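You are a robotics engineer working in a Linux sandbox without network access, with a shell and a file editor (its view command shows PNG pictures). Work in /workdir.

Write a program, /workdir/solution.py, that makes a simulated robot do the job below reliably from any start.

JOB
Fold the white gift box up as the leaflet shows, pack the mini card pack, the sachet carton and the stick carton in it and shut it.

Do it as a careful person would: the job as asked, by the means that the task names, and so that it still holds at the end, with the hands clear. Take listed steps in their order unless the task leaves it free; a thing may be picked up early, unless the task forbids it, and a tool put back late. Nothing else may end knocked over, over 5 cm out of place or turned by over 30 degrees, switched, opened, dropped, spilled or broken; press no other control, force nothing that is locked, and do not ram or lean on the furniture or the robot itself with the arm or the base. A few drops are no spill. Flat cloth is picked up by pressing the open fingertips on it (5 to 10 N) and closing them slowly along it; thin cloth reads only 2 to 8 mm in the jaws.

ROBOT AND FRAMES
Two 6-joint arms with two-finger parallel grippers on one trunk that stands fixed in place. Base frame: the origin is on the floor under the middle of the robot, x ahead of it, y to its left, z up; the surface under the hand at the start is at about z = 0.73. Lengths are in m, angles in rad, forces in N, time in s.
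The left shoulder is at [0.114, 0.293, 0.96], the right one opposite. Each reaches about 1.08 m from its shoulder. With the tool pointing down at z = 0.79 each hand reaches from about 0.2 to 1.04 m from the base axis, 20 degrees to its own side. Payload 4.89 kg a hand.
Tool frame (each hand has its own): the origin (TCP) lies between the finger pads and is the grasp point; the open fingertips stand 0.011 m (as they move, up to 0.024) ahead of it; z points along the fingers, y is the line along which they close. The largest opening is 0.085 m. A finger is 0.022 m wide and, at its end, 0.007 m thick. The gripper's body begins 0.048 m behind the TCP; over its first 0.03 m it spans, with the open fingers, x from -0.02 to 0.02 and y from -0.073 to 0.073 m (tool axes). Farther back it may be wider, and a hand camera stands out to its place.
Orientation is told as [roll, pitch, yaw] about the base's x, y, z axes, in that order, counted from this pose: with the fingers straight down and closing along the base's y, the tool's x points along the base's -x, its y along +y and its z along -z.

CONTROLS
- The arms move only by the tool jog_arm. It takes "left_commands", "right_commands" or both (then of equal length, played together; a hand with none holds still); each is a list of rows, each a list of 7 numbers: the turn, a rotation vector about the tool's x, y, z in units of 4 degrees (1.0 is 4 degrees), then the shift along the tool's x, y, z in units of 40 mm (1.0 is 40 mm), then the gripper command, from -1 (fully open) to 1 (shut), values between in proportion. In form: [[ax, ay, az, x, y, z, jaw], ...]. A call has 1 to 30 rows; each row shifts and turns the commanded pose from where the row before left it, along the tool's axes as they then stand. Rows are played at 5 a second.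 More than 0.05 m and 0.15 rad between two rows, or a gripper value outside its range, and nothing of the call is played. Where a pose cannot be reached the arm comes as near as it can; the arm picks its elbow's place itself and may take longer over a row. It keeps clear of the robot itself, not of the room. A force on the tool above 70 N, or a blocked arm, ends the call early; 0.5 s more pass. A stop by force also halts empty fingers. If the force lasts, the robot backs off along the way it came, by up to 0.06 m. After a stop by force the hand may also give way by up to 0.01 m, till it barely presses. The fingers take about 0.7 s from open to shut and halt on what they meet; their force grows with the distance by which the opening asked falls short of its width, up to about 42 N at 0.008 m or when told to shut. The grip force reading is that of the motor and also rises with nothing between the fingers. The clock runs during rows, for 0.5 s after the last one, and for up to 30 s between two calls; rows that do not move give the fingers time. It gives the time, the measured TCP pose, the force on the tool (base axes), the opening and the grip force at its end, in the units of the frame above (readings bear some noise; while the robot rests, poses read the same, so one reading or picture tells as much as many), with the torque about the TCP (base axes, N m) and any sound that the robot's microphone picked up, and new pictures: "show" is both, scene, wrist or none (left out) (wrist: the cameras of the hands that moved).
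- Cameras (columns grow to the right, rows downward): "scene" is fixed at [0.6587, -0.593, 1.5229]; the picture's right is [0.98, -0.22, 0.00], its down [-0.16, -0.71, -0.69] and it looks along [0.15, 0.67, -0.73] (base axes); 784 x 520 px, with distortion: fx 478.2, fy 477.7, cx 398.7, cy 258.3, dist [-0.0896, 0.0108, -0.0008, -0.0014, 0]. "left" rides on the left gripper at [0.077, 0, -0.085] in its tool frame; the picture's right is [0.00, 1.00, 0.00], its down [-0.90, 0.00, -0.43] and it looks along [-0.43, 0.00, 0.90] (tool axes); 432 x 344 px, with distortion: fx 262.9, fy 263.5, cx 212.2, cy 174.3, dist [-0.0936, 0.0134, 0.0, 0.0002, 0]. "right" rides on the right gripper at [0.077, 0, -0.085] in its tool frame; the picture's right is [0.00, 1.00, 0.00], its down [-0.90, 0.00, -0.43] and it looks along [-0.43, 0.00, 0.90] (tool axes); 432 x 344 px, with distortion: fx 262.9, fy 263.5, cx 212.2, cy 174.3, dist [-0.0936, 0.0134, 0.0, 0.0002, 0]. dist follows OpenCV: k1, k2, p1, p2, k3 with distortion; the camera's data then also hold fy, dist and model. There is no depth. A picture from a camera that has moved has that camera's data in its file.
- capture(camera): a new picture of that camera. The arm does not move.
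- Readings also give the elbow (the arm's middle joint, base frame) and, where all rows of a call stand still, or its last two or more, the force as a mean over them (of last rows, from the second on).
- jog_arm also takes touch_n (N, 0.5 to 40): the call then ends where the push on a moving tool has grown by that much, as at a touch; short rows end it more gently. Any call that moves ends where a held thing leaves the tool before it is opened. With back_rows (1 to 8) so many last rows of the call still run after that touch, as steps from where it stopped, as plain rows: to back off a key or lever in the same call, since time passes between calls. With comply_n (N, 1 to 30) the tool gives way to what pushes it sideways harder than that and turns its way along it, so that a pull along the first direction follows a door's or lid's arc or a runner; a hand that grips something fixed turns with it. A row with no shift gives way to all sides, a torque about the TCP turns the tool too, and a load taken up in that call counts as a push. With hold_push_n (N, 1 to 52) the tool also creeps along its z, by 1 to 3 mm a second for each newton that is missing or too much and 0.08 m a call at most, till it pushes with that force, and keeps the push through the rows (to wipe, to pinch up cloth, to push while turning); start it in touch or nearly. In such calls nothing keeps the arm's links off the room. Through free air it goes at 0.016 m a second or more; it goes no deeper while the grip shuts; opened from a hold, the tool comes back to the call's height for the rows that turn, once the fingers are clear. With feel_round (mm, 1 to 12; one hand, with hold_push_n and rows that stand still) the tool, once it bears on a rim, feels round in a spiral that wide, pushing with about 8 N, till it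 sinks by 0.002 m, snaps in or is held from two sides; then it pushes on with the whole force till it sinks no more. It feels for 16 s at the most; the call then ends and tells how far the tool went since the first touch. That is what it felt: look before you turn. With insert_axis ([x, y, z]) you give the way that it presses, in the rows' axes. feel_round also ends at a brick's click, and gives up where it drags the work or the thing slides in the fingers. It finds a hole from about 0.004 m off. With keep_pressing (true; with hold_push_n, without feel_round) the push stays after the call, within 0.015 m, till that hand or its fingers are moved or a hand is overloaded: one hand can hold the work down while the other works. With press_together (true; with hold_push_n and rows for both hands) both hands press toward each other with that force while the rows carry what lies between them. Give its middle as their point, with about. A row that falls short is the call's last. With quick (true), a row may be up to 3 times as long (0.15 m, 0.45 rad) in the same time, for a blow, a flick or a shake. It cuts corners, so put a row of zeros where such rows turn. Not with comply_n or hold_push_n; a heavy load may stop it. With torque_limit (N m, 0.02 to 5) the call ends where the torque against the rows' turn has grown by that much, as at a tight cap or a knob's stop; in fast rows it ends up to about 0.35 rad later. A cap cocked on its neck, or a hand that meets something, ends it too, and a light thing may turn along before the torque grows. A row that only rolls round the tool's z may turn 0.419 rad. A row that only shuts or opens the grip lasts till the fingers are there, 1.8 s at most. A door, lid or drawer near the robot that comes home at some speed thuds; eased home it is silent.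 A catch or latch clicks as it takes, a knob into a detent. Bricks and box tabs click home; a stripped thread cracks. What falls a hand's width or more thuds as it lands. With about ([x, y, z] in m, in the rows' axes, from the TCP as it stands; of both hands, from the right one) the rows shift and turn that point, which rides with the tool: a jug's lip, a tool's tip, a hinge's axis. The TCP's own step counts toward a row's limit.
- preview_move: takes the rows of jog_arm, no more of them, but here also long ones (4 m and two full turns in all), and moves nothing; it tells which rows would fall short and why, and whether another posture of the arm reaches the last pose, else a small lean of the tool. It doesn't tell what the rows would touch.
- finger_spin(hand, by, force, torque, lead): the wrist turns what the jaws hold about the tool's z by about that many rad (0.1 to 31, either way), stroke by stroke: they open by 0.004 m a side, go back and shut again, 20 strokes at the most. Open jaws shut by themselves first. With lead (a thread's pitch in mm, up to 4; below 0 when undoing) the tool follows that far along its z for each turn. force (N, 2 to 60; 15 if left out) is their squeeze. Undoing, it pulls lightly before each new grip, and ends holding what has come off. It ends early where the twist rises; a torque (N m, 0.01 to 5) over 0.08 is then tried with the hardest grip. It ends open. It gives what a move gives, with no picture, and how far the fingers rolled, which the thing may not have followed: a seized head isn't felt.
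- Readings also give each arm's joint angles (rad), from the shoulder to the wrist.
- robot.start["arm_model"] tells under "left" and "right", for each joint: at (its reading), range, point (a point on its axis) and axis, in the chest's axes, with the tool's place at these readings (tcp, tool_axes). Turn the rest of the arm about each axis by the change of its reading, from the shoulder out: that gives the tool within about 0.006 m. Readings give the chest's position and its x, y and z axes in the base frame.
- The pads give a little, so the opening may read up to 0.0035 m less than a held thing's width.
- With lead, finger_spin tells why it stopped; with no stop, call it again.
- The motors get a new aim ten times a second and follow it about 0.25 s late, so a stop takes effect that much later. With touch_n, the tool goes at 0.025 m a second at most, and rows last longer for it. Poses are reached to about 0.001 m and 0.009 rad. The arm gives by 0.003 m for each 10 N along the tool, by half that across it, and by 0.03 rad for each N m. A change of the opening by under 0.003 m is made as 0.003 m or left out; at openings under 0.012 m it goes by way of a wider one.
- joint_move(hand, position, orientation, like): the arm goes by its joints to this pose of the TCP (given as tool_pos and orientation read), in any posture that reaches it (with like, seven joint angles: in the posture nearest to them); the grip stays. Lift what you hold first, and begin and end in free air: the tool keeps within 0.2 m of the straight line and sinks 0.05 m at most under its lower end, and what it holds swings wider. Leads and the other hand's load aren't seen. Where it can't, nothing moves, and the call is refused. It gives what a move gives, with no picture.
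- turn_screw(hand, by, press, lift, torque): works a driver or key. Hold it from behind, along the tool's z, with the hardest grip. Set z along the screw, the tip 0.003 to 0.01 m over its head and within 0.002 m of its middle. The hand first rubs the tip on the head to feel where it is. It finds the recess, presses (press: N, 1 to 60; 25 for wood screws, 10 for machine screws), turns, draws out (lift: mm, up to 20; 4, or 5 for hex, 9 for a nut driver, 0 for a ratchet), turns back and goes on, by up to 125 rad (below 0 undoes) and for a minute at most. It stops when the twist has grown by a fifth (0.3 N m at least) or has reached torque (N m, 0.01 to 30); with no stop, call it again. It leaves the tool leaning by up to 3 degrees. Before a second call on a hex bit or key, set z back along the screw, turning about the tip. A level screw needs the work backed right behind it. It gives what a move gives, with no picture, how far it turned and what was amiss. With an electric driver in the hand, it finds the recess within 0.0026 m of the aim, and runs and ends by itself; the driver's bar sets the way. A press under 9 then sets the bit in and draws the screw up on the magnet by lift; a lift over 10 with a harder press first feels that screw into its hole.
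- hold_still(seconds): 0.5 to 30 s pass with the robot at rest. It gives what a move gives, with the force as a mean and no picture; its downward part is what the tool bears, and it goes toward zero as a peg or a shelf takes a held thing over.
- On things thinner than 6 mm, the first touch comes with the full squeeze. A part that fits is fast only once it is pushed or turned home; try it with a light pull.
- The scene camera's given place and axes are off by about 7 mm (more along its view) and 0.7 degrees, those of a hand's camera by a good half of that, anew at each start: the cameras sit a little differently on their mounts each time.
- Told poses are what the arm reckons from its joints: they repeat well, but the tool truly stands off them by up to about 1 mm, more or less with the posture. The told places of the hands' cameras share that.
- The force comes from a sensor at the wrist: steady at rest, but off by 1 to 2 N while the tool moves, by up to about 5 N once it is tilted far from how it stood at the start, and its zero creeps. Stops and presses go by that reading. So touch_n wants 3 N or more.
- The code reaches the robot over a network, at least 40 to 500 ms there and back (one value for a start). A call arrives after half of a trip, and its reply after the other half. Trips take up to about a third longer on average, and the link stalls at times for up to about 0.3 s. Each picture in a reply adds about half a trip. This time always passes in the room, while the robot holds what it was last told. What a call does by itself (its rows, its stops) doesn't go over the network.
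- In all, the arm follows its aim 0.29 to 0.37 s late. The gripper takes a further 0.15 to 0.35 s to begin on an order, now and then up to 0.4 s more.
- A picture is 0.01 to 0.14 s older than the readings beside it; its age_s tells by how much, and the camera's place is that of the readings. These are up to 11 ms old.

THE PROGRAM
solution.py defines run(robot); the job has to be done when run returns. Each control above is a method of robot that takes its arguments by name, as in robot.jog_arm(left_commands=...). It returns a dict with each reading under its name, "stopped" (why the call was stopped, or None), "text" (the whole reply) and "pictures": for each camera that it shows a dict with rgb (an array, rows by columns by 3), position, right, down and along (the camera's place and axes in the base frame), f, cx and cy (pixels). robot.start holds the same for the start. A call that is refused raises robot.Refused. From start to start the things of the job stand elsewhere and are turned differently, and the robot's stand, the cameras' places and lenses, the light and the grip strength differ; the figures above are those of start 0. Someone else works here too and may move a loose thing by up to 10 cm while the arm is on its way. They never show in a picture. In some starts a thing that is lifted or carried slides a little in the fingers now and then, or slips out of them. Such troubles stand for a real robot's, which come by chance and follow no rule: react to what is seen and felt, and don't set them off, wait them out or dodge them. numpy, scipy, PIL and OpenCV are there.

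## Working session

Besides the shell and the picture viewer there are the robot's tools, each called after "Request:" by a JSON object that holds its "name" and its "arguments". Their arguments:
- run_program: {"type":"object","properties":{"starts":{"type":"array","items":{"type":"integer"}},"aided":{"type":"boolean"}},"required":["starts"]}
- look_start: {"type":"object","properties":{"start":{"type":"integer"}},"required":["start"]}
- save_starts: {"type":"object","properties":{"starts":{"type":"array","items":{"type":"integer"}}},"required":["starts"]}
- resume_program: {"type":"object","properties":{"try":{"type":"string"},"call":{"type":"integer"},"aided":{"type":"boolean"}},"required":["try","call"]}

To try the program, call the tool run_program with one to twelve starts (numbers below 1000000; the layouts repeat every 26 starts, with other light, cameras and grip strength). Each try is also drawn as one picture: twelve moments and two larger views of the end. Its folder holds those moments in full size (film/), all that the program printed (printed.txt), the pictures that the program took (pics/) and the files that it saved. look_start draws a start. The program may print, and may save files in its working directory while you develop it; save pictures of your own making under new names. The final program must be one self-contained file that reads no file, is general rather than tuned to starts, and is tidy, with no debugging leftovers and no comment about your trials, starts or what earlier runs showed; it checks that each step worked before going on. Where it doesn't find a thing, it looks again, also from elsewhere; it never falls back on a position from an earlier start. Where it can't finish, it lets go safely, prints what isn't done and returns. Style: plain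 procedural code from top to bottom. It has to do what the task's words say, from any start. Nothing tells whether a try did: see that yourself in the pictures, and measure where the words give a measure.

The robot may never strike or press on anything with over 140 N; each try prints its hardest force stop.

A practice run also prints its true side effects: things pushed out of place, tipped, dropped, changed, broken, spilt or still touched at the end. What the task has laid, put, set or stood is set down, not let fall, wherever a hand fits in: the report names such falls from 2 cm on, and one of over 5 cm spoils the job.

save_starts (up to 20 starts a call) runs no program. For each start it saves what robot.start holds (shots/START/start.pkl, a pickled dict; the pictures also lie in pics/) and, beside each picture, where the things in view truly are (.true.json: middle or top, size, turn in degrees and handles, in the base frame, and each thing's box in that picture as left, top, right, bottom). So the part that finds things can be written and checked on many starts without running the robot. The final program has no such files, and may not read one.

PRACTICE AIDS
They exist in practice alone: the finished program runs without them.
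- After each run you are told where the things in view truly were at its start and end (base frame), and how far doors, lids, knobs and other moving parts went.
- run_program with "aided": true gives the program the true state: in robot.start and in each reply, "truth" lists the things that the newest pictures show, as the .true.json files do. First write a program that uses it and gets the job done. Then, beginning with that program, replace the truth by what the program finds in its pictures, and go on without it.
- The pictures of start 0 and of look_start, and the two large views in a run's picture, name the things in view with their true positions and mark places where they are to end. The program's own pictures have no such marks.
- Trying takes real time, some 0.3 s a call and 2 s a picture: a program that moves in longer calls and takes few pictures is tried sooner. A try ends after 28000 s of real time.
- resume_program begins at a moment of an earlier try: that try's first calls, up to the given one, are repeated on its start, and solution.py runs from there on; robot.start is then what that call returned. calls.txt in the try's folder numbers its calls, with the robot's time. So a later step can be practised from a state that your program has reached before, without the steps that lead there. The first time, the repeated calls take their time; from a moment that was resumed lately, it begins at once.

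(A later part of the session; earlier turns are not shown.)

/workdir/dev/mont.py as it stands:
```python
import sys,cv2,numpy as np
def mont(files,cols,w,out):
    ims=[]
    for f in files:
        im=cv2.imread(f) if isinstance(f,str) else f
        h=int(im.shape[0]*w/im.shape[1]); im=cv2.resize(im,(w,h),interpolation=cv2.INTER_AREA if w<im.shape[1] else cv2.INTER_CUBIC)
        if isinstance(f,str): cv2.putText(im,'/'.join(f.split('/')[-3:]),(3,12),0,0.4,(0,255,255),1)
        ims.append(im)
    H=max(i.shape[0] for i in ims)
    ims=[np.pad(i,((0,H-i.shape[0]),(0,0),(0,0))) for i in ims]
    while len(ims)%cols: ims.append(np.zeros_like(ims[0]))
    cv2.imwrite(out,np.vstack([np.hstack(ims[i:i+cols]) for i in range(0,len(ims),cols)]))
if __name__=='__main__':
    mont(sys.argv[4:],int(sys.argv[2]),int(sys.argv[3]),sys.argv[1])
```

View /workdir/runs/003_start0/film.png

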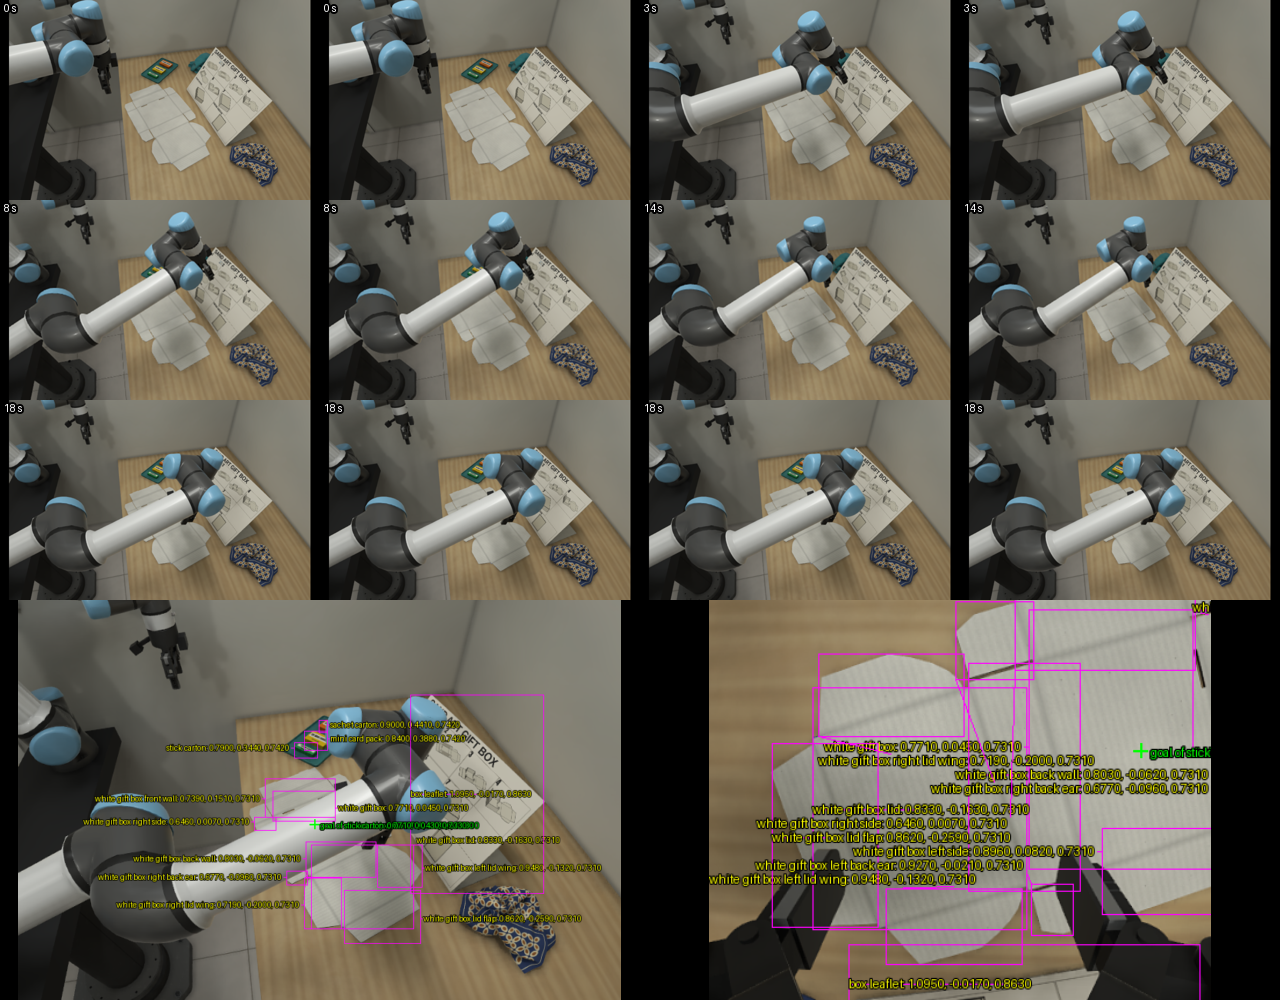

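View /workdir/dev/m1.png

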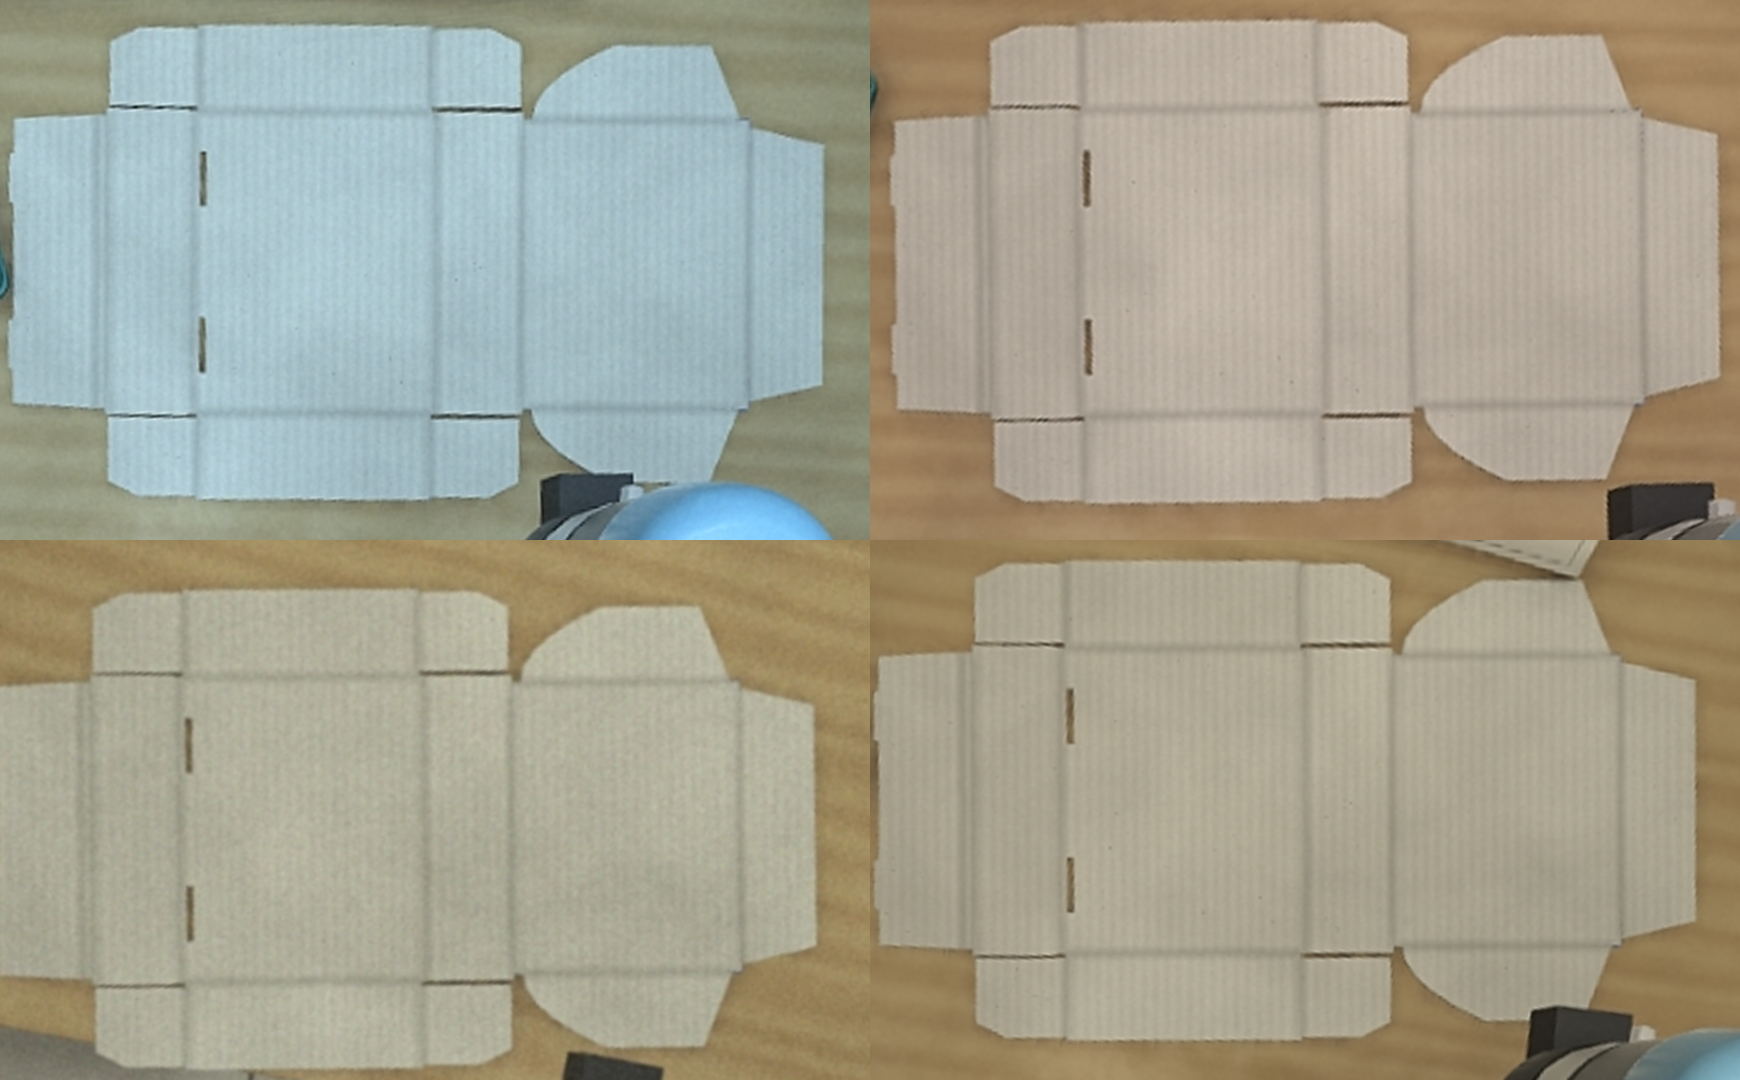

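```bash
cd /workdir; cat > dev/lib1.py <<'E'
import numpy as np, time
from scipy.spatial.transform import Rotation as Rot
np.set_printoptions(precision=1,suppress=True,linewidth=200)
R0=np.diag([-1.,1.,-1.])
S={}
def pose(r,h):
    return np.array(r[h+'_tool_pos']), Rot.from_euler('xyz',r[h+'_orientation']).as_matrix()@R0
def rot(ax,deg): return Rot.from_euler(ax,deg,degrees=True).as_matrix()
def init(robot):
    S['robot']=robot; S['r']=robot.start
    for h in('left','right'):
        S[h]=pose(robot.start,h); S[h+'j']=-1. if robot.start[h+'_grip_width']>0.084 else 1-2*robot.start[h+'_grip_width']/0.085
REF={'':(0,0),'right side':(130.6,0),'left side':(-130.6,0),'lid':(0,216.3),'back wall':(0,110.8),'front wall':(0,-110.7),'lid flap':(0,317.3),'inner wall':(0,-174.9),'right lid wing':(119.5,219.7),'left lid wing':(-119.5,219.7),'right back ear':(130.5,107.6),'right front ear':(130.5,-107.6),'left back ear':(-130.5,107.6),'left front ear':(-130.5,-107.6)}
def things(r):
    t=r.get('truth') or []
    if isinstance(t,dict): t=t['things']
    return {x['name'].replace('white gift box','').strip():x for x in t}
def setbox(r):
    T=things(r)
    A=[];B=[]
    for k,v in REF.items():
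        if k in T and abs(T[k].get('now',0))<1 and T[k]['centre'][2]<0.7325: A.append(v);B.append(T[k]['centre'][:2])
    A=np.array(A)/1000;B=np.array(B)
    a=(A-A.mean(0))@[1,1j];b=(B-B.mean(0))@[1,1j]
    yaw=np.angle(np.sum(b*np.conj(a))) if len(A)>1 else np.radians(T['']['yaw'])
    S['BR']=rot('z',np.degrees(yaw)); S['Bp']=np.r_[B.mean(0)-S['BR'][:2,:2]@A.mean(0),0.73]
    print('box',S['Bp']*1000,np.degrees(yaw))
def tell(r):
    T=things(r)
    if '' in T: print('  truth base',(np.array(T['']['centre'])-S['Bp'])@S['BR']*1000,T['']['yaw'],T['']['tilt'],end=' ')
    print({k:v['now'] for k,v in T.items() if 'now' in v and (abs(v['now'])>0.1)})
def tipz(w): 
    y=0.037-(0.0854-w)/2
    return 0.011+np.sqrt(0.0575**2-y*y)-0.044
def jaw(w): return float(np.clip(1-2*w/0.085,-1,1))
def tool(yaw=0,tx=0,ty=0):
    "box-frame tool orientation: yaw 0 = camera toward box +x; then tilt about box x, box y"
    return rot('y',ty)@rot('x',tx)@rot('z',yaw)@np.diag([1.,-1,-1])
def W(pmm,R,w=0.,off=(0,0,0)):
    "tip-centre (plus offset in tool frame, mm) at box point pmm"
    Rw=S['BR']@R
    return S['Bp']+S['BR']@np.array(pmm)/1000-Rw@(np.array(off)/1000+[0,0,tipz(w)]),Rw,jaw(w)
def rows_to(p0,Ra,p1,Rb,j,n=None,step=0.04,ang=0.13):
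    rv=Rot.from_matrix(Ra.T@Rb).as_rotvec()
    if n is None: n=max(1,int(np.ceil(max(np.linalg.norm(p1-p0)/step,np.linalg.norm(rv)/ang)-1e-6)))
    rows=[]
    for i in range(n):
        R=Ra@Rot.from_rotvec(rv*i/n).as_matrix()
        rows.append([*(rv/n/np.radians(4)),*(R.T@(p1-p0)/n/0.04),j])
    return [[float(x) for x in r] for r in rows]
def report(h,r,tag=''):
    q,Rq=pose(r,h); p,R=S[h]; B=S['BR']
    tip=(q+Rq[:,2]*tipz(r[h+'_grip_width'])-S['Bp'])@B*1000
    print(f"{tag} {h[0]} t={r['time']} tip",tip,'err',(q-p)@B*1000,np.degrees(Rot.from_matrix(Rq@R.T).as_rotvec())@B,'F',np.array(r[h+'_force'])@B,'w',r[h+'_grip_width'],r[h+'_grip_force'],r['stopped'] or '',[l for l in r['text'].split('\n') if 'sound' in l or 'heard' in l] or '')
def go(h,wps,show=None,step=0.04,ang=0.13,still=0,tag='',sync=False,**kw):
    if isinstance(wps,tuple): wps=[wps]
    if sync: S[h]=pose(S['r'],h)
    p0,Ra=S[h]; rows=[]
    for p,R,j in wps:
        rows+=rows_to(p0,Ra,p,R,j,step=step,ang=ang); p0,Ra=p,R
    rows+=[[0,0,0,0,0,0,j]]*still
    for i in range(0,len(rows),30):
        k=dict(kw)
        if show and i+30>=len(rows): k['show']=show
        r=S['robot'].jog_arm(**{h+'_commands':rows[i:i+30]},**k); S['r']=r
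        if r['stopped']: break
    S[h]=(p0,Ra); S[h+'j']=j
    report(h,r,tag)
    if r['stopped'] or 'touch_n' in kw or 'hold_push_n' in kw: S[h]=pose(r,h)
    if show: tell(r)
    return r
def rel(h,dmm,j=None):
    return S[h][0]+S['BR']@np.array(dmm)/1000,S[h][1],S[h+'j'] if j is None else j
def hold(h,s=1,tag='hold'):
    r=S['robot'].hold_still(seconds=s); S['r']=r; report(h,r,tag); return r
def tip(h):
    q,Rq=pose(S['r'],h)
    return (q+Rq[:,2]*tipz(S['r'][h+'_grip_width'])-S['Bp'])@S['BR']*1000
E
cat dev/lib1.py > solution.py; cat >> solution.py <<'E'
def run(robot):
    init(robot); setbox(robot.start)
    L=tool(-60,tx=20)
    go('left',[W((0,-30,150),L),W((0,-30,15),L)],still=2)
    hold('left')
    r=go('left',rel('left',(0,0,-20)),step=0.002,touch_n=4,tag='touch'); print(r['text'])
    hold('left')
    go('left',rel('left',(0,0,-2)),still=3)
    hold('left')
    go('left',rel('left',(0,0,0)),still=3)
    go('left',rel('left',(0,0,-2)),still=3)
    go('left',rel('left',(0,0,0)),still=3)
    R=tool(90,ty=0)
    go('right',[W((175,20,150),R),W((175,20,12),R)],still=2)
    go('right',rel('right',(0,0,-20)),step=0.002,touch_n=4,tag='touch')
    hold('right')
    go('right',rel('right',(0,0,1.5)),still=3)
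    go('right',rel('right',(-15,0,0)),step=0.001,touch_n=3,tag='edge')
    hold('right')
    t=tip('right'); 
    def arc(a,r): return W((101.5+r*np.cos(np.radians(a))+8,20,t[2]+r*np.sin(np.radians(a))),R)
    r0=t[0]-8-101.5-0.3
    go('right',[arc(a,r0) for a in range(2,22,2)],still=3,show='both')
    go('right',[arc(a,r0) for a in range(22,42,2)],still=3,show='both')
    go('right',rel('right',(30,0,0)),still=3,show='both')
    hold('right',10); tell(robot.capture(camera='right'))
E
```

```text
(no output)
```

Request:
{"name": "run_program", "arguments": {"starts": [24], "aided": true}}

```text
start 24: the program ran to its end; ended at 51 s after 20 calls; force stops 0; side effects: gift box is still touched; picture: runs/004_start24/film.png
truly, at the start (base frame, m): white gift box middle [0.792, 0.102, 0.731], turned 179.0 degrees; mini card pack middle [0.895, 0.46, 0.742], turned 160.0 degrees; white gift box inside top [0.792, 0.1, 0.733], turned 179.0 degrees; sachet carton middle [0.867, 0.385, 0.742], turned 159.0 degrees; stick carton middle [0.919, 0.523, 0.742], turned 161.0 degrees; white gift box right lid wing middle [0.67, -0.117, 0.731], turned to 0.0 degrees (shut 90.0, open 0.0); white gift box right back ear middle [0.66, -0.004, 0.731], turned to 0.0 degrees (shut 90.0, open 0.0); white gift box right side middle [0.661, 0.103, 0.731], turned to 0.0 degrees (shut 90.0, open 0.0); white gift box right front ear middle [0.663, 0.211, 0.731], turned to -0.0 degrees (shut 90.0, open 0.0); white gift box lid middle [0.789, -0.115, 0.731], turned to 0.0 degrees (shut 90.0, open 0.0); white gift box back wall middle [0.79, -0.009, 0.731], turned to -0.0 degrees (shut 90.0, open 0.0); white gift box lid flap middle [0.788, -0.216, 0.731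], turned to 0.0 degrees (shut 90.0, open 0.0); white gift box inner wall middle [0.794, 0.277, 0.731], turned to -0.0 degrees (shut 90.0, open 0.0); white gift box wall top middle [0.794, 0.245, 0.731], turned to -0.0 degrees (shut 90.0, open 0.0)
truly, at the end (base frame, m): white gift box middle [0.792, 0.102, 0.731], turned 179.0 degrees; mini card pack middle [0.895, 0.46, 0.742], turned 160.0 degrees; white gift box inside top [0.792, 0.1, 0.733], turned 179.0 degrees; sachet carton middle [0.867, 0.385, 0.742], turned 159.0 degrees; stick carton middle [0.919, 0.523, 0.742], turned 161.0 degrees; white gift box front wall middle [0.793, 0.212, 0.731], turned to 0.0 degrees (shut 90.0, open 0.0); white gift box right side middle [0.661, 0.103, 0.731], turned to 0.0 degrees (shut 90.0, open 0.0); white gift box wall top middle [0.794, 0.245, 0.731], turned to -0.0 degrees (shut 90.0, open 0.0); white gift box right back ear middle [0.66, -0.004, 0.732], turned to 0.0 degrees (shut 90.0, open 0.0); white gift box inner wall middle [0.794, 0.277, 0.731], turned to -0.0 degrees (shut 90.0, open 0.0); white gift box left side middle [0.923, 0.1, 0.731], turned to 0.0 degrees (shut 90.0, open 0.0); white gift box left front ear middle [0.924, 0.207, 0.731], turned to 0.0 degrees (shut 90.0, open 0.0); white gift box right front ear middle [0.663, 0.211, 0.732], turned to 0.0 degrees (shut 90.0, open 0.0); white gift box back wall middle [0.79, -0.009, 0.731], turned to 0.0 degrees (shut 90.0, open 0.0); white gift box left back ear middle [0.921, -0.008, 0.732], turned to 0.0 degrees (shut 90.0, open 0.0); white gift box right lid wing middle [0.67, -0.117, 0.731], turned to 0.0 degrees (shut 90.0, open 0.0)
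truly, parts that move: white gift box right lid wing turns from 90 (shut) to 0 (open) degrees: 0 at the start, 0 to 0 on the way, 0 at the end; white gift box right back ear turns from 90 (shut) to 0 (open) degrees: 0 at the start, 0 to 0 on the way, 0 at the end; white gift box right side turns from 90 (shut) to 0 (open) degrees: 0 at the start, 0 to 0 on the way, 0 at the end; white gift box right front ear turns from 90 (shut) to 0 (open) degrees: -0 at the start, -0 to -0 on the way, 0 at the end; white gift box lid turns from 90 (shut) to 0 (open) degrees: 0 at the start, 0 to 0 on the way, -0 at the end; white gift box back wall turns from 90 (shut) to 0 (open) degrees: -0 at the start, -0 to -0 on the way, 0 at the end; white gift box lid flap turns from 90 (shut) to 0 (open) degrees: 0 at the start, 0 to 0 on the way, 0 at the end; white gift box inner wall turns from 90 (shut) to 0 (open) degrees: -0 at the start, -0 to -0 on the way, -0 at the end
p_force: 0.0
right_joint angles: [0.389, 0.255, 0.0, 1.518, 1.773, 1.571, 0.391]
right_elbow: [0.156, -0.373, 1.371]
left joints allow a turn about the tool's z of: [2.094, -4.014]
chest position: [0.0, 0.0001, 0.9599]
chest axes: [[1.0, 0.0, 0.0], [0.0, 1.0, 0.0], [0.0, 0.0, 1.0]]
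stopped in row 7 (left hand): the force on the tool changed by as much as was asked; the commanded pose now lies on the row's line, as far along as the tool got
hold l t=9.2 tip [  0.5 -30.5   6.9] err [0.  0.  0.1] [0. 0. 0.] F [1.1 1.3 1.1] w 0.0 22.8  
 l t=10.7 tip [  0.5 -30.5   6.5] err [0.  0.  1.7] [0. 0. 0.] F [2.  1.2 4.8] w 0.0 23.3  
hold l t=12.3 tip [  0.5 -30.5   6.5] err [0.  0.  1.7] [0. 0. 0.] F [2.  1.5 4.3] w 0.0 23.2  
 l t=13.8 tip [  0.5 -30.5   6.5] err [0.  0.  1.7] [0. 0. 0.] F [1.5 1.  4.5] w 0.0 23.3  
 l t=15.3 tip [  0.4 -30.5   6.3] err [-0.1 -0.   3.5] [0.1 0.1 0. ] F [3.  1.3 8.3] w 0.0 23.9  
 l t=16.8 tip [  0.4 -30.5   6.3] err [-0.1 -0.   3.5] [0.1 0.1 0. ] F [3.  1.1 8.5] w 0.0 23.1  
 r t=21.2 tip [175.5  20.3  11.8] err [ 0.5  0.2 -0.2] [0.2 0.1 0.1] F [ 0.4  0.5 -0.2] w 0.0 25.6  
touch r t=23.5 tip [176.   20.4  -0.2] err [1.  0.3 7.8] [0.2 0.1 0.1] F [0.1 0.3 0.7] w 0.0 25.7 stopped in row 8 (right hand): the force on the tool changed by as much as was asked; the commanded pose now lies on the row's line, as far along as the tool got 
hold r t=25.1 tip [176.   20.4  -0.1] err [0.  0.  0.1] [0. 0. 0.] F [0.2 0.3 0.4] w 0.0 25.6  
 r t=26.6 tip [175.   20.1   0.7] err [-1.  -0.3 -0.6] [0. 0. 0.] F [0.4 0.2 0. ] w 0.0 25.9  
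edge r t=29.8 tip [163.6  20.5   2.5] err [2.6 0.1 1.2] [-0.1 -0.  -0. ] F [1.  0.3 2.5] w 0.0 25.9 stopped in row 13 (right hand): the force on the tool changed by as much as was asked; the commanded pose now lies on the row's line, as far along as the tool got 
hold r t=31.4 tip [163.6  20.5   2.5] err [0. 0. 0.] [0.1 0.  0. ] F [0.8 0.  2.7] w 0.0 25.3  
 r t=34.7 tip [160.2  20.   19.4] err [ 0.2 -0.1 -1.5] [0.2 0.1 0.1] F [ 0.1  0.3 -0.6] w 0.0 25.9  
  truth base [-0.2 -0.4  1. ] 179.0 0 {}
 r t=38.1 tip [151.2  20.5  36.2] err [ 0.5  0.4 -0.9] [0.2 0.1 0.1] F [ 0.3  0.2 -0.5] w 0.0 26.5  
  truth base [-0.2 -0.4  1. ] 179.0 0 {}
 r t=39.7 tip [180.9  20.2  36. ] err [ 0.2  0.1 -1.1] [0.2 0.1 0.1] F [-0.1  0.5  0. ] w 0.0 26.2  
  truth base [-0.2 -0.4  1. ] 179.0 0 {}
hold r t=50.4 tip [180.8  20.2  36.1] err [ 0.1  0.1 -1. ] [0.2 0.1 0.1] F [-0.1  0.3  0.4] w 0.0 26.0  
  truth base [-0.2 -0.4  1. ] 179.0 0 {}
```

```bash
cd /workdir; head -12 runs/004_start24/printed.txt; ls runs/004_start24/pics; python3 dev/mont.py dev/m1.png 2 800 $(ls runs/004_start24/pics/*.png | grep -v 000_ | head -2)
```

```text
box [791.8 101.6 730. ] 179.293826447459
 l t=4.1 tip [ -0.3 -30.8  14.8] err [-0.4 -0.8 -0.2] [-0.1 -0.3  0.1] F [ 1.   1.1 -0.1] w 0.0 23.7  
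hold l t=5.7 tip [ -0.3 -30.7  14.9] err [-0.4 -0.7 -0.1] [-0.1 -0.3  0.1] F [ 1.1  1.2 -0.2] w 0.0 23.0  
touch l t=7.6 tip [  0.5 -30.5   6.8] err [ 0.4 -0.5 11.8] [-0.1 -0.3  0.1] F [1.4 0.9 1.5] w 0.0 22.8 stopped in row 7 (left hand): the force on the tool changed by as much as was asked; the commanded pose now lies on the row's line, as far along as the tool got 
time: 7.6
left_tool_pos: [0.7919, 0.1404, 0.7596]
left_orientation: [-0.183, -0.296, -1.03]
left_force: [-1.4, -0.9, 1.5]
left_torque: [0.12, -0.13, 0.07]
left_grip_width: 0.0
left_grip_force: 22.8
left_joint angles: [0.086, 0.909, 0.0, 1.309, 2.239, 1.223, -0.969]
000_left.json
000_left.png
000_right.json
000_right.png
000_scene.json
000_scene.png
021_right.json
021_right.png
021_scene.json
021_scene.png
022_right.json
022_right.png
022_scene.json
022_scene.png
023_right.json
023_right.png
023_scene.json
023_scene.png
026_right.json
026_right.png
```

View /workdir/dev/m1.png

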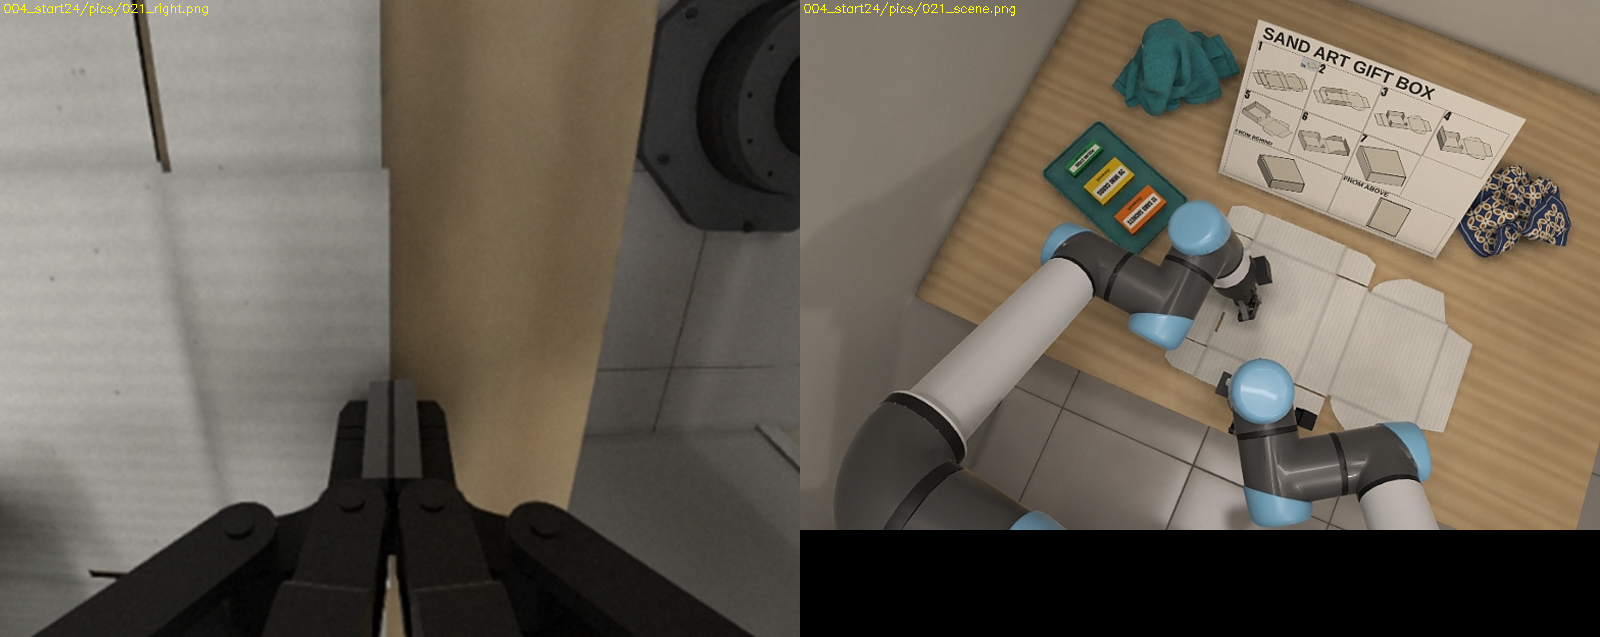

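```bash
cd /workdir; python3 - <<'E'
s=open('dev/lib1.py').read()
s=s.replace("""    if r['stopped'] or 'touch_n' in kw or 'hold_push_n' in kw: S[h]=pose(r,h)
""","""    if r['stopped']:
        q,Rq=pose(r,h); d=p0-pa; n=np.linalg.norm(d)
        if len(wps)==1 and n>1e-6 and np.allclose(Ra,Rs): S[h]=(pa+d*((q-pa)@d)/n/n,Ra)
        else: S[h]=(q,Rq)
    elif 'hold_push_n' in kw: S[h]=pose(r,h)
""").replace("p0,Ra=S[h]; rows=[]","p0,Ra=S[h]; rows=[]; pa,Rs=p0,Ra").replace("r['stopped'] or '',","(r['stopped'] or '')[:60],")
open('dev/lib1.py','w').write(s)
E
cat dev/lib1.py > solution.py; cat >> solution.py <<'E'
def run(robot):
    init(robot); setbox(robot.start)
    L=tool(-60,tx=20)
    go('left',[W((-20,-30,150),L),W((-20,-30,12),L)],still=2)
    r=go('left',rel('left',(0,0,-20)),step=0.002,touch_n=4,tag='touch')
    go('left',rel('left',(0,0,-5)),still=3)
    for name,R,w,off in [('closed',tool(90),0,(0,-7,0)),('side',tool(0),0,(-11,0,0)),('wedge10',tool(90,ty=10),0,(0,7,0)),('open',tool(90),0.085,(0,42.5,0))]:
        print(name, R@np.array(off))
        x0=165 if name!='wedge10' else 179
        go('right',[W((x0,30,40),R,w,off),W((x0,30,6 if name!='open' else 8),R,w,off)],still=4)
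        go('right',rel('right',(0,0,-20)),step=0.002,touch_n=3,tag='touch')
        go('right',rel('right',(0,0,-0.5)),still=3)
        for i in range(8):
            go('right',rel('right',(-1 if i else -3,0,0)),still=3)
        for i in range(5):
            go('right',rel('right',(-0.3*i,0,2+i)),step=0.001,still=3)
        tell(robot.capture(camera='right'))
        go('right',rel('right',(10,0,20)),still=3,show='wrist')
E
```

```text
(no output)
```

Request:
{"name": "run_program", "arguments": {"starts": [24], "aided": true}}

```text
start 24: the program ran to its end; ended at 134 s after 75 calls; force stops 0; side effects: gift box is still touched; picture: runs/005_start24/film.png
truly, at the start (base frame, m): white gift box middle [0.792, 0.102, 0.731], turned 179.0 degrees; mini card pack middle [0.895, 0.46, 0.742], turned 160.0 degrees; white gift box inside top [0.792, 0.1, 0.733], turned 179.0 degrees; sachet carton middle [0.867, 0.385, 0.742], turned 159.0 degrees; stick carton middle [0.919, 0.523, 0.742], turned 161.0 degrees; white gift box right lid wing middle [0.67, -0.117, 0.731], turned to 0.0 degrees (shut 90.0, open 0.0); white gift box right back ear middle [0.66, -0.004, 0.731], turned to 0.0 degrees (shut 90.0, open 0.0); white gift box right side middle [0.661, 0.103, 0.731], turned to 0.0 degrees (shut 90.0, open 0.0); white gift box right front ear middle [0.663, 0.211, 0.731], turned to -0.0 degrees (shut 90.0, open 0.0); white gift box lid middle [0.789, -0.115, 0.731], turned to 0.0 degrees (shut 90.0, open 0.0); white gift box back wall middle [0.79, -0.009, 0.731], turned to -0.0 degrees (shut 90.0, open 0.0); white gift box lid flap middle [0.788, -0.216, 0.731], turned to 0.0 degrees (shut 90.0, open 0.0); white gift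 box inner wall middle [0.794, 0.277, 0.731], turned to -0.0 degrees (shut 90.0, open 0.0); white gift box wall top middle [0.794, 0.245, 0.731], turned to -0.0 degrees (shut 90.0, open 0.0)
truly, at the end (base frame, m): white gift box middle [0.797, 0.102, 0.731], turned 179.0 degrees; mini card pack middle [0.895, 0.46, 0.742], turned 160.0 degrees; white gift box inside top [0.797, 0.1, 0.733], turned 179.0 degrees; sachet carton middle [0.867, 0.385, 0.742], turned 159.0 degrees; stick carton middle [0.919, 0.523, 0.742], turned 161.0 degrees; white gift box right side middle [0.666, 0.103, 0.732], turned to 0.4 degrees (shut 90.0, open 0.0); white gift box front wall middle [0.798, 0.212, 0.731], turned to 0.0 degrees (shut 90.0, open 0.0); white gift box right back ear middle [0.665, -0.004, 0.732], turned to -0.0 degrees (shut 90.0, open 0.0); white gift box wall top middle [0.799, 0.245, 0.731], turned to -0.0 degrees (shut 90.0, open 0.0); white gift box left side middle [0.927, 0.1, 0.731], turned to 0.0 degrees (shut 90.0, open 0.0); white gift box left front ear middle [0.929, 0.207, 0.731], turned to 0.0 degrees (shut 90.0, open 0.0); white gift box inner wall middle [0.799, 0.277, 0.731], turned to 0.0 degrees (shut 90.0, open 0.0); white gift box right front ear middle [0.668, 0.211, 0.732], turned to -0.0 degrees (shut 90.0, open 0.0); white gift box back wall middle [0.795, -0.009, 0.731], turned to 0.0 degrees (shut 90.0, open 0.0); white gift box left back ear middle [0.926, -0.008, 0.732], turned to 0.0 degrees (shut 90.0, open 0.0); white gift box right lid wing middle [0.674, -0.117, 0.731], turned to 0.0 degrees (shut 90.0, open 0.0)
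truly, parts that move: white gift box right lid wing turns from 90 (shut) to 0 (open) degrees: 0 at the start, 0 to 0 on the way, 0 at the end; white gift box right back ear turns from 90 (shut) to 0 (open) degrees: 0 at the start, 0 to 0 on the way, -0 at the end; white gift box right side turns from 90 (shut) to 0 (open) degrees: 0 at the start, 0 to 0.8 on the way, 0.4 at the end; white gift box right front ear turns from 90 (shut) to 0 (open) degrees: -0 at the start, -0 to -0 on the way, -0 at the end; white gift box lid turns from 90 (shut) to 0 (open) degrees: 0 at the start, 0 to 0 on the way, -0 at the end; white gift box back wall turns from 90 (shut) to 0 (open) degrees: -0 at the start, -0 to -0 on the way, 0 at the end; white gift box lid flap turns from 90 (shut) to 0 (open) degrees: 0 at the start, 0 to 0 on the way, 0 at the end; white gift box inner wall turns from 90 (shut) to 0 (open) degrees: -0 at the start, -0 to -0 on the way, 0 at the end
6] w 0.0 25.8  
 r t=97.3 tip [160.8  29.6   9.2] err [-0.5 -0.4  0.3] [ 0.  -0.2  0.1] F [ 0.5  0.  -0.1] w 0.0 26.0  
 r t=99.8 tip [159.8  30.2  14.3] err [-0.6  0.2  0.4] [ 0.  -0.2  0.1] F [ 0.4  0.3 -0.1] w 0.0 26.2  
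 r t=102.5 tip [159.   30.   19.6] err [-0.2 -0.  -0.3] [ 0.  -0.2  0.1] F [ 0.5  0.1 -0.3] w 0.0 26.1  
  truth base [-4.2 -0.4  1. ] 179.0 0 {'right side': 0.4}
 r t=104.1 tip [169.3  30.6  39.5] err [ 0.1  0.6 -0.4] [ 0.  -0.3  0.1] F [ 0.6 -0.3  0.1] w 0.0 26.8  
  truth base [-4.2 -0.4  1. ] 179.0 0 {'right side': 0.4}
open [42.5 -0.   0. ]
 r t=106.3 tip [122.4  29.9   8.1] err [-0.1 -0.1  0. ] [0.1 0.  0.1] F [0.4 0.4 0.2] w 0.0853 0.0  
touch r t=107.8 tip [122.6  29.9   2.5] err [ 0.1 -0.1 14.4] [0.1 0.1 0.1] F [0.7 0.1 0.4] w 0.0853 0.1 stopped in row 5 (right hand): the force on the tool changed 
 r t=109.3 tip [122.5  29.9   2.5] err [-0.  -0.1  0.5] [0.1 0.1 0.1] F [0.6 0.1 0.4] w 0.0853 0.4  
 r t=110.8 tip [119.8  29.7   2.7] err [ 0.4 -0.3  0.5] [-0.   0.2  0.1] F [1.3 0.3 1.8] w 0.0856 0.2  
 r t=112.3 tip [118.8  30.3   2.7] err [0.3 0.3 0.7] [-0.   0.1  0.1] F [0.6 0.2 0.3] w 0.0853 0.1  
 r t=113.7 tip [117.6  30.1   2.6] err [0.2 0.1 0.4] [-0.   0.2  0.1] F [1.6 0.8 1.8] w 0.0856 0.4  
 r t=115.2 tip [116.3  30.4   2.7] err [-0.2  0.4  0.7] [-0.   0.1  0.1] F [0.7 0.  0.5] w 0.0853 0.1  
 r t=116.7 tip [115.5  30.2   2.6] err [0.1 0.2 0.4] [-0.   0.2  0.1] F [1.5 0.8 2. ] w 0.0856 0.1  
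 r t=118.2 tip [114.8  29.8   2.8] err [ 0.3 -0.2  0.8] [-0.   0.1  0.1] F [1.  0.4 0.9] w 0.0853 0.0  
 r t=119.7 tip [113.5  30.3   2.7] err [-0.   0.3  0.7] [-0.   0.1  0.1] F [0.9 0.4 1.1] w 0.0853 0.0  
 r t=121.2 tip [112.6  29.7   2.6] err [ 0.2 -0.3  0.4] [-0.   0.2  0.1] F [1.1 0.7 2.5] w 0.0856 0.4  
 r t=122.8 tip [112.4  30.7   4.1] err [-0.1  0.7  0.1] [0.  0.  0.1] F [0.4 0.1 0.2] w 0.0853 0.1  
 r t=124.9 tip [111.7  30.4   7.4] err [-0.5  0.4  0.4] [0.  0.  0.1] F [ 0.4  0.2 -0.3] w 0.0853 0.0  
 r t=127.2 tip [111.5  30.2  11.7] err [-0.1  0.2  0.7] [0.  0.  0.1] F [ 0.1  0.5 -0.5] w 0.0853 0.1  
 r t=129.9 tip [110.9  29.8  16.1] err [ 0.2 -0.2  0.1] [0.  0.  0.1] F [ 0.5  0.2 -0.1] w 0.0853 0.1  
 r t=132.6 tip [108.8  30.   22.5] err [-0.7 -0.   0.5] [0.  0.  0.1] F [ 0.3  0.3 -0.1] w 0.0853 0.1  
  truth base [-5.2 -0.4  1. ] 179.0 0 {'right side': 0.4}
 r t=134.3 tip [119.5  29.8  42.3] err [-0.  -0.2  0.3] [0.  0.  0.1] F [ 0.   0.  -0.3] w 0.0853 0.0  
  truth base [-5.2 -0.4  1. ] 179.0 0 {'right side': 0.4}
```

```bash
cd /workdir; cat $(ls -d runs/* | tail -1)/printed.txt | cut -c1-130 | head -60
```

```text
box [791.8 101.6 730. ] 179.293826447459
 l t=4.1 tip [-19.8 -30.5  12. ] err [ 0.2 -0.4  0. ] [-0.3 -0.   0. ] F [ 0.9  1.4 -0.2] w 0.0 23.7  
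touch l t=5.7 tip [-19.8 -30.7   7. ] err [ 0.2 -0.6 15. ] [-0.3 -0.   0. ] F [1.3 1.5 1.1] w 0.0 23.0 stopped in row 5 (left hand
 l t=7.2 tip [-19.6 -30.5   6.2] err [ 0.4 -0.4  4.2] [-0.3 -0.   0. ] F [3.8 1.  8.7] w 0.0 23.0  
closed [-7.  0.  0.]
 r t=11.5 tip [172.1  30.3   6.1] err [0.2 0.3 0.1] [ 0.   0.1 -0.1] F [-0.   0.2  0. ] w 0.0 25.9  
touch r t=13.1 tip [172.3  29.8  -0.2] err [ 0.4 -0.2 13.8] [ 0.   0.1 -0.1] F [-0.1  0.3  0.9] w 0.0 25.6 stopped in row 5 (right
 r t=14.6 tip [172.2  29.8  -0.2] err [ 0.3 -0.2  0.5] [ 0.   0.1 -0.1] F [0.2 0.3 2.8] w 0.0 26.2  
 r t=16.1 tip [169.4  29.7  -0.2] err [ 0.4 -0.3  0.5] [ 0.   0.  -0.1] F [2.1 0.2 3.5] w 0.0 26.4  
 r t=17.6 tip [168.7  30.1  -0.2] err [0.7 0.1 0.5] [ 0.   0.  -0.1] F [ 2.1 -0.2  3.4] w 0.0 25.8  
 r t=19.1 tip [167.8  30.3  -0.3] err [0.8 0.3 0.4] [ 0.   0.  -0.1] F [1.9 0.1 3.1] w 0.0 25.5  
 r t=20.6 tip [166.5  30.1  -0.3] err [0.5 0.1 0.4] [ 0.   0.  -0.1] F [2.3 0.1 3.6] w 0.0 26.5  
 r t=22.1 tip [165.4  30.2  -0.4] err [0.4 0.2 0.3] [ 0.   0.  -0.1] F [2.1 1.4 3.8] w 0.0 25.7  
 r t=23.5 tip [165.2  30.1  -0.4] err [1.2 0.1 0.3] [ 0.   0.  -0.1] F [2.9 1.5 3.8] w 0.0 26.1  
 r t=25.0 tip [164.1  30.2  -0.2] err [1.1 0.2 0.5] [ 0.   0.  -0.1] F [3.4 0.7 4.3] w 0.0 26.3  
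 r t=26.5 tip [162.5  30.3  -0.2] err [0.5 0.3 0.5] [ 0.   0.  -0.1] F [4.  0.7 4.1] w 0.0 25.8  
 r t=28.2 tip [162.2  30.    1.2] err [ 0.3 -0.  -0.1] [ 0.   0.1 -0.1] F [ 0.5  0.3 -0.1] w 0.0 26.0  
 r t=30.3 tip [161.3  29.5   4.4] err [-0.3 -0.5  0.1] [ 0.   0.1 -0.1] F [0.2 0.4 0. ] w 0.0 26.1  
 r t=32.6 tip [161.2  30.4   8.6] err [0.2 0.4 0.3] [ 0.   0.1 -0.1] F [ 0.2  0.  -0.1] w 0.0 26.5  
 r t=35.0 tip [160.2  29.8  13. ] err [ 0.1 -0.2 -0.3] [ 0.   0.1 -0.1] F [ 0.7  0.1 -0.6] w 0.0 26.0  
 r t=37.8 tip [159.3  30.5  19.4] err [0.4 0.5 0.1] [ 0.   0.1 -0.1] F [ 0.2  0.4 -0.6] w 0.0 25.9  
  truth base [-3.2 -0.4  1. ] 179.0 0 {'right side': 0.8}
 r t=39.5 tip [169.5  30.   39.2] err [ 0.6  0.  -0.1] [ 0.   0.1 -0.1] F [-0.2  0.2 -0.1] w 0.0 26.3  
  truth base [-3.2 -0.4  1. ] 179.0 0 {'right side': 0.8}
side [-11.   0.   0.]
 r t=43.8 tip [175.9  30.6   7. ] err [-0.1  0.5  1. ] [0.2 0.1 0.4] F [0.2 0.1 0.3] w 0.0 25.5  
touch r t=45.5 tip [176.   30.7  -0.3] err [-0.   0.6 13.7] [0.3 0.1 0.4] F [0.4 0.1 1. ] w 0.0 26.1 stopped in row 6 (right hand)
 r t=47.0 tip [176.   30.7  -0.2] err [-0.   0.6  0.6] [0.2 0.1 0.4] F [0.1 0.1 0.6] w 0.0 26.1  
 r t=48.5 tip [173.   30.5  -0.3] err [-0.   0.4  0.5] [0.2 0.1 0.4] F [1.4 0.1 2.7] w 0.0 25.7  
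 r t=50.0 tip [172.5  30.   -0.2] err [ 0.5 -0.1  0.6] [0.2 0.1 0.4] F [1.6 0.7 2.6] w 0.0 26.1  
 r t=51.5 tip [171.2  30.1  -0.3] err [ 0.2 -0.   0.5] [0.2 0.  0. ] F [1.4 0.7 2.6] w 0.0 26.3  
 r t=53.1 tip [170.2  30.3  -0.3] err [0.2 0.2 0.5] [0.1 0.  0. ] F [ 1.8 -0.3  2.6] w 0.0 26.2  
 r t=54.5 tip [169.5  30.   -0.3] err [ 0.5 -0.1  0.5] [ 0.2 -0.  -0.1] F [1.8 0.9 3. ] w 0.0 25.9  
 r t=56.0 tip [168.5  30.2  -0.3] err [0.5 0.1 0.5] [0.1 0.  0. ] F [ 2.1 -0.6  3. ] w 0.0 26.0  
 r t=57.5 tip [167.5  30.7  -0.2] err [0.5 0.6 0.6] [ 0.1 -0.  -0.1] F [ 2.2 -0.3  3.7] w 0.0 26.2  
 r t=59.0 tip [166.9  30.   -0.3] err [ 0.9 -0.1  0.5] [ 0.2 -0.  -0.1] F [1.8 0.7 4.2] w 0.0 32.5  
 r t=60.7 tip [166.2  29.8   1.1] err [ 0.3 -0.3 -0.1] [ 0.2  0.1 -0.1] F [0.5 0.2 0. ] w 0.0 25.8  
 r t=62.8 tip [166.3  30.1   4.3] err [0.7 0.  0.1] [ 0.2  0.1 -0.1] F [0.3 0.6 0.1] w 0.0 26.5  
 r t=65.1 tip [165.1  30.7   8.3] err [0.1 0.6 0.1] [ 0.2  0.1 -0.1] F [ 0.2  0.4 -0.2] w 0.0 26.1  
 r t=67.5 tip [164.   30.1  13.6] err [-0.1  0.1  0.4] [ 0.2  0.1 -0.1] F [ 0.5  0.1 -0.2] w 0.0 26.4  
 r t=70.2 tip [162.7  30.5  18.9] err [-0.2  0.5 -0.3] [ 0.2  0.1 -0.1] F [ 0.3 -0.2 -0.6] w 0.0 25.8  
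  truth base [-4.2 -0.4  2. ] 179.0 0 {'right side': 0.4}
 r t=71.9 tip [173.4  30.3  39.8] err [0.5 0.2 0.6] [ 0.2  0.1 -0.1] F [ 0.1  0.4 -0.2] w 0.0 25.7  
  truth base [-4.2 -0.4  1. ] 179.0 0 {'right side': 0.4}
wedge10 [ 6.9 -0.  -1.2]
 r t=76.2 tip [172.5  29.9   7.7] err [ 0.3 -0.1  0.5] [ 0.  -0.2  0.1] F [0.6 0.  0.6] w 0.0 25.9  
touch r t=77.9 tip [172.4  29.8   0.4] err [ 0.2 -0.2 13.2] [ 0.  -0.3  0.1] F [0.6 0.2 1.2] w 0.0 25.9 stopped in row 6 (right ha
 r t=79.4 tip [172.4  29.9   0.4] err [ 0.2 -0.1  0.5] [ 0.  -0.2  0.1] F [0.5 0.3 0.6] w 0.0 25.4  
 r t=80.9 tip [169.3  29.9   0.2] err [ 0.1 -0.1  0.3] [ 0.  -0.3  0.1] F [ 2.  -0.5  3. ] w 0.0 26.2  
 r t=82.4 tip [168.2  30.3   0.3] err [-0.   0.3  0.4] [ 0.  -0.3  0.1] F [ 1.9 -0.9  3.3] w 0.0 25.8  
 r t=83.9 tip [167.7  30.3   0.4] err [0.5 0.3 0.5] [ 0.  -0.3  0.1] F [ 2.3 -0.8  3.1] w 0.0 26.0  
 r t=85.3 tip [167.4  30.2   0.4] err [1.2 0.2 0.5] [ 0.  -0.3  0.1] F [2.6 0.6 3.6] w 0.0 25.7  
 r t=86.8 tip [165.8  30.    0.6] err [0.6 0.  0.7] [ 0.  -0.4  0.1] F [ 2.8 -0.3  4. ] w 0.0 25.9  
 r t=88.3 tip [164.4  30.4   0.5] err [0.2 0.4 0.6] [ 0.  -0.4  0.1] F [2.8 0.2 3.9] w 0.0 25.7  
 r t=89.8 tip [164.4  30.4   0.5] err [1.2 0.4 0.6] [ 0.  -0.4  0.1] F [2.7 0.  4. ] w 0.0 26.2  
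 r t=91.3 tip [162.9  30.7   0.5] err [0.7 0.7 0.6] [ 0.  -0.4  0.1] F [ 2.8 -0.2  3.9] w 0.0 26.4  
 r t=93.0 tip [162.   30.1   2. ] err [-0.2  0.1  0.1] [ 0.  -0.2  0.1] F [0.4 0.  0.3] w 0.0 26.0  
 r t=95.0 tip [162.2  30.1   4.7] err [ 0.3  0.1 -0.2] [ 0.  -0.2  0.1] F [ 0.4 -0.1 -0.6] w 0.0 25.8  
 r t=97.3 tip [160.8  29.6   9.2] err [-0.5 -0.4  0.3] [ 0.  -0.2  0.1] F [ 0.5  0.  -0.1] w 0.0 26.0  
 r t=99.8 tip [159.8  30.2  14.3] err [-0.6  0.2  0.4] [ 0.  -0.2  0.1] F [ 0.4  0.3 -0.1] w 0.0 26.2  
```

```bash
cd /workdir; python3 - <<'E'
s=open('dev/lib1.py').read()
s=s.replace("""'w',r[h+'_grip_width'],r[h+'_grip_force'],""","""'w',r[h+'_grip_width'],'oF',np.array(r[('left' if h=='right' else 'right')+'_force'])@B,""").replace("np.degrees(Rot.from_matrix(Rq@R.T).as_rotvec())@B,","round(np.degrees(Rot.from_matrix(Rq@R.T).magnitude()),1),")
open('dev/lib1.py','w').write(s)
E
cat dev/lib1.py > solution.py; cat >> solution.py <<'E'
def run(robot):
    init(robot); setbox(robot.start)
    L=tool(-60,tx=20)
    go('left',[W((-20,-30,150),L),W((-20,-30,12),L)],still=2)
    r=go('left',rel('left',(0,0,-20)),step=0.002,touch_n=4,tag='touch')
    go('left',rel('left',(0,0,-5)),still=3)
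    R=tool(90);w=0;off=(0,-7,0)
    go('right',[W((163,30,40),R,w,off),W((163,30,6),R,w,off)],still=4)
    r=go('left',rel('left',(0,0,0)),still=8,hold_push_n=15,keep_pressing=True); print(r['text'].split('\n')[-1])
    go('right',rel('right',(0,0,-20)),step=0.002,touch_n=3,tag='touch')
    go('right',rel('right',(0,0,0.2)),still=3)
    for i in range(5):
        go('right',rel('right',(-1 if i else -2,0,0)),still=3)
    for i in range(6):
        go('right',rel('right',(-0.35*i,0,2+i)),step=0.001,still=3)
    tell(robot.capture(camera='right'))
    go('right',rel('right',(10,0,20)),still=3,show='wrist')
E
echo 'cd /workdir; cat $(ls -d runs/* | tail -1)/printed.txt | cut -c1-${1:-150}' > dev/last; chmod +x dev/last
```

```text
(no output)
```

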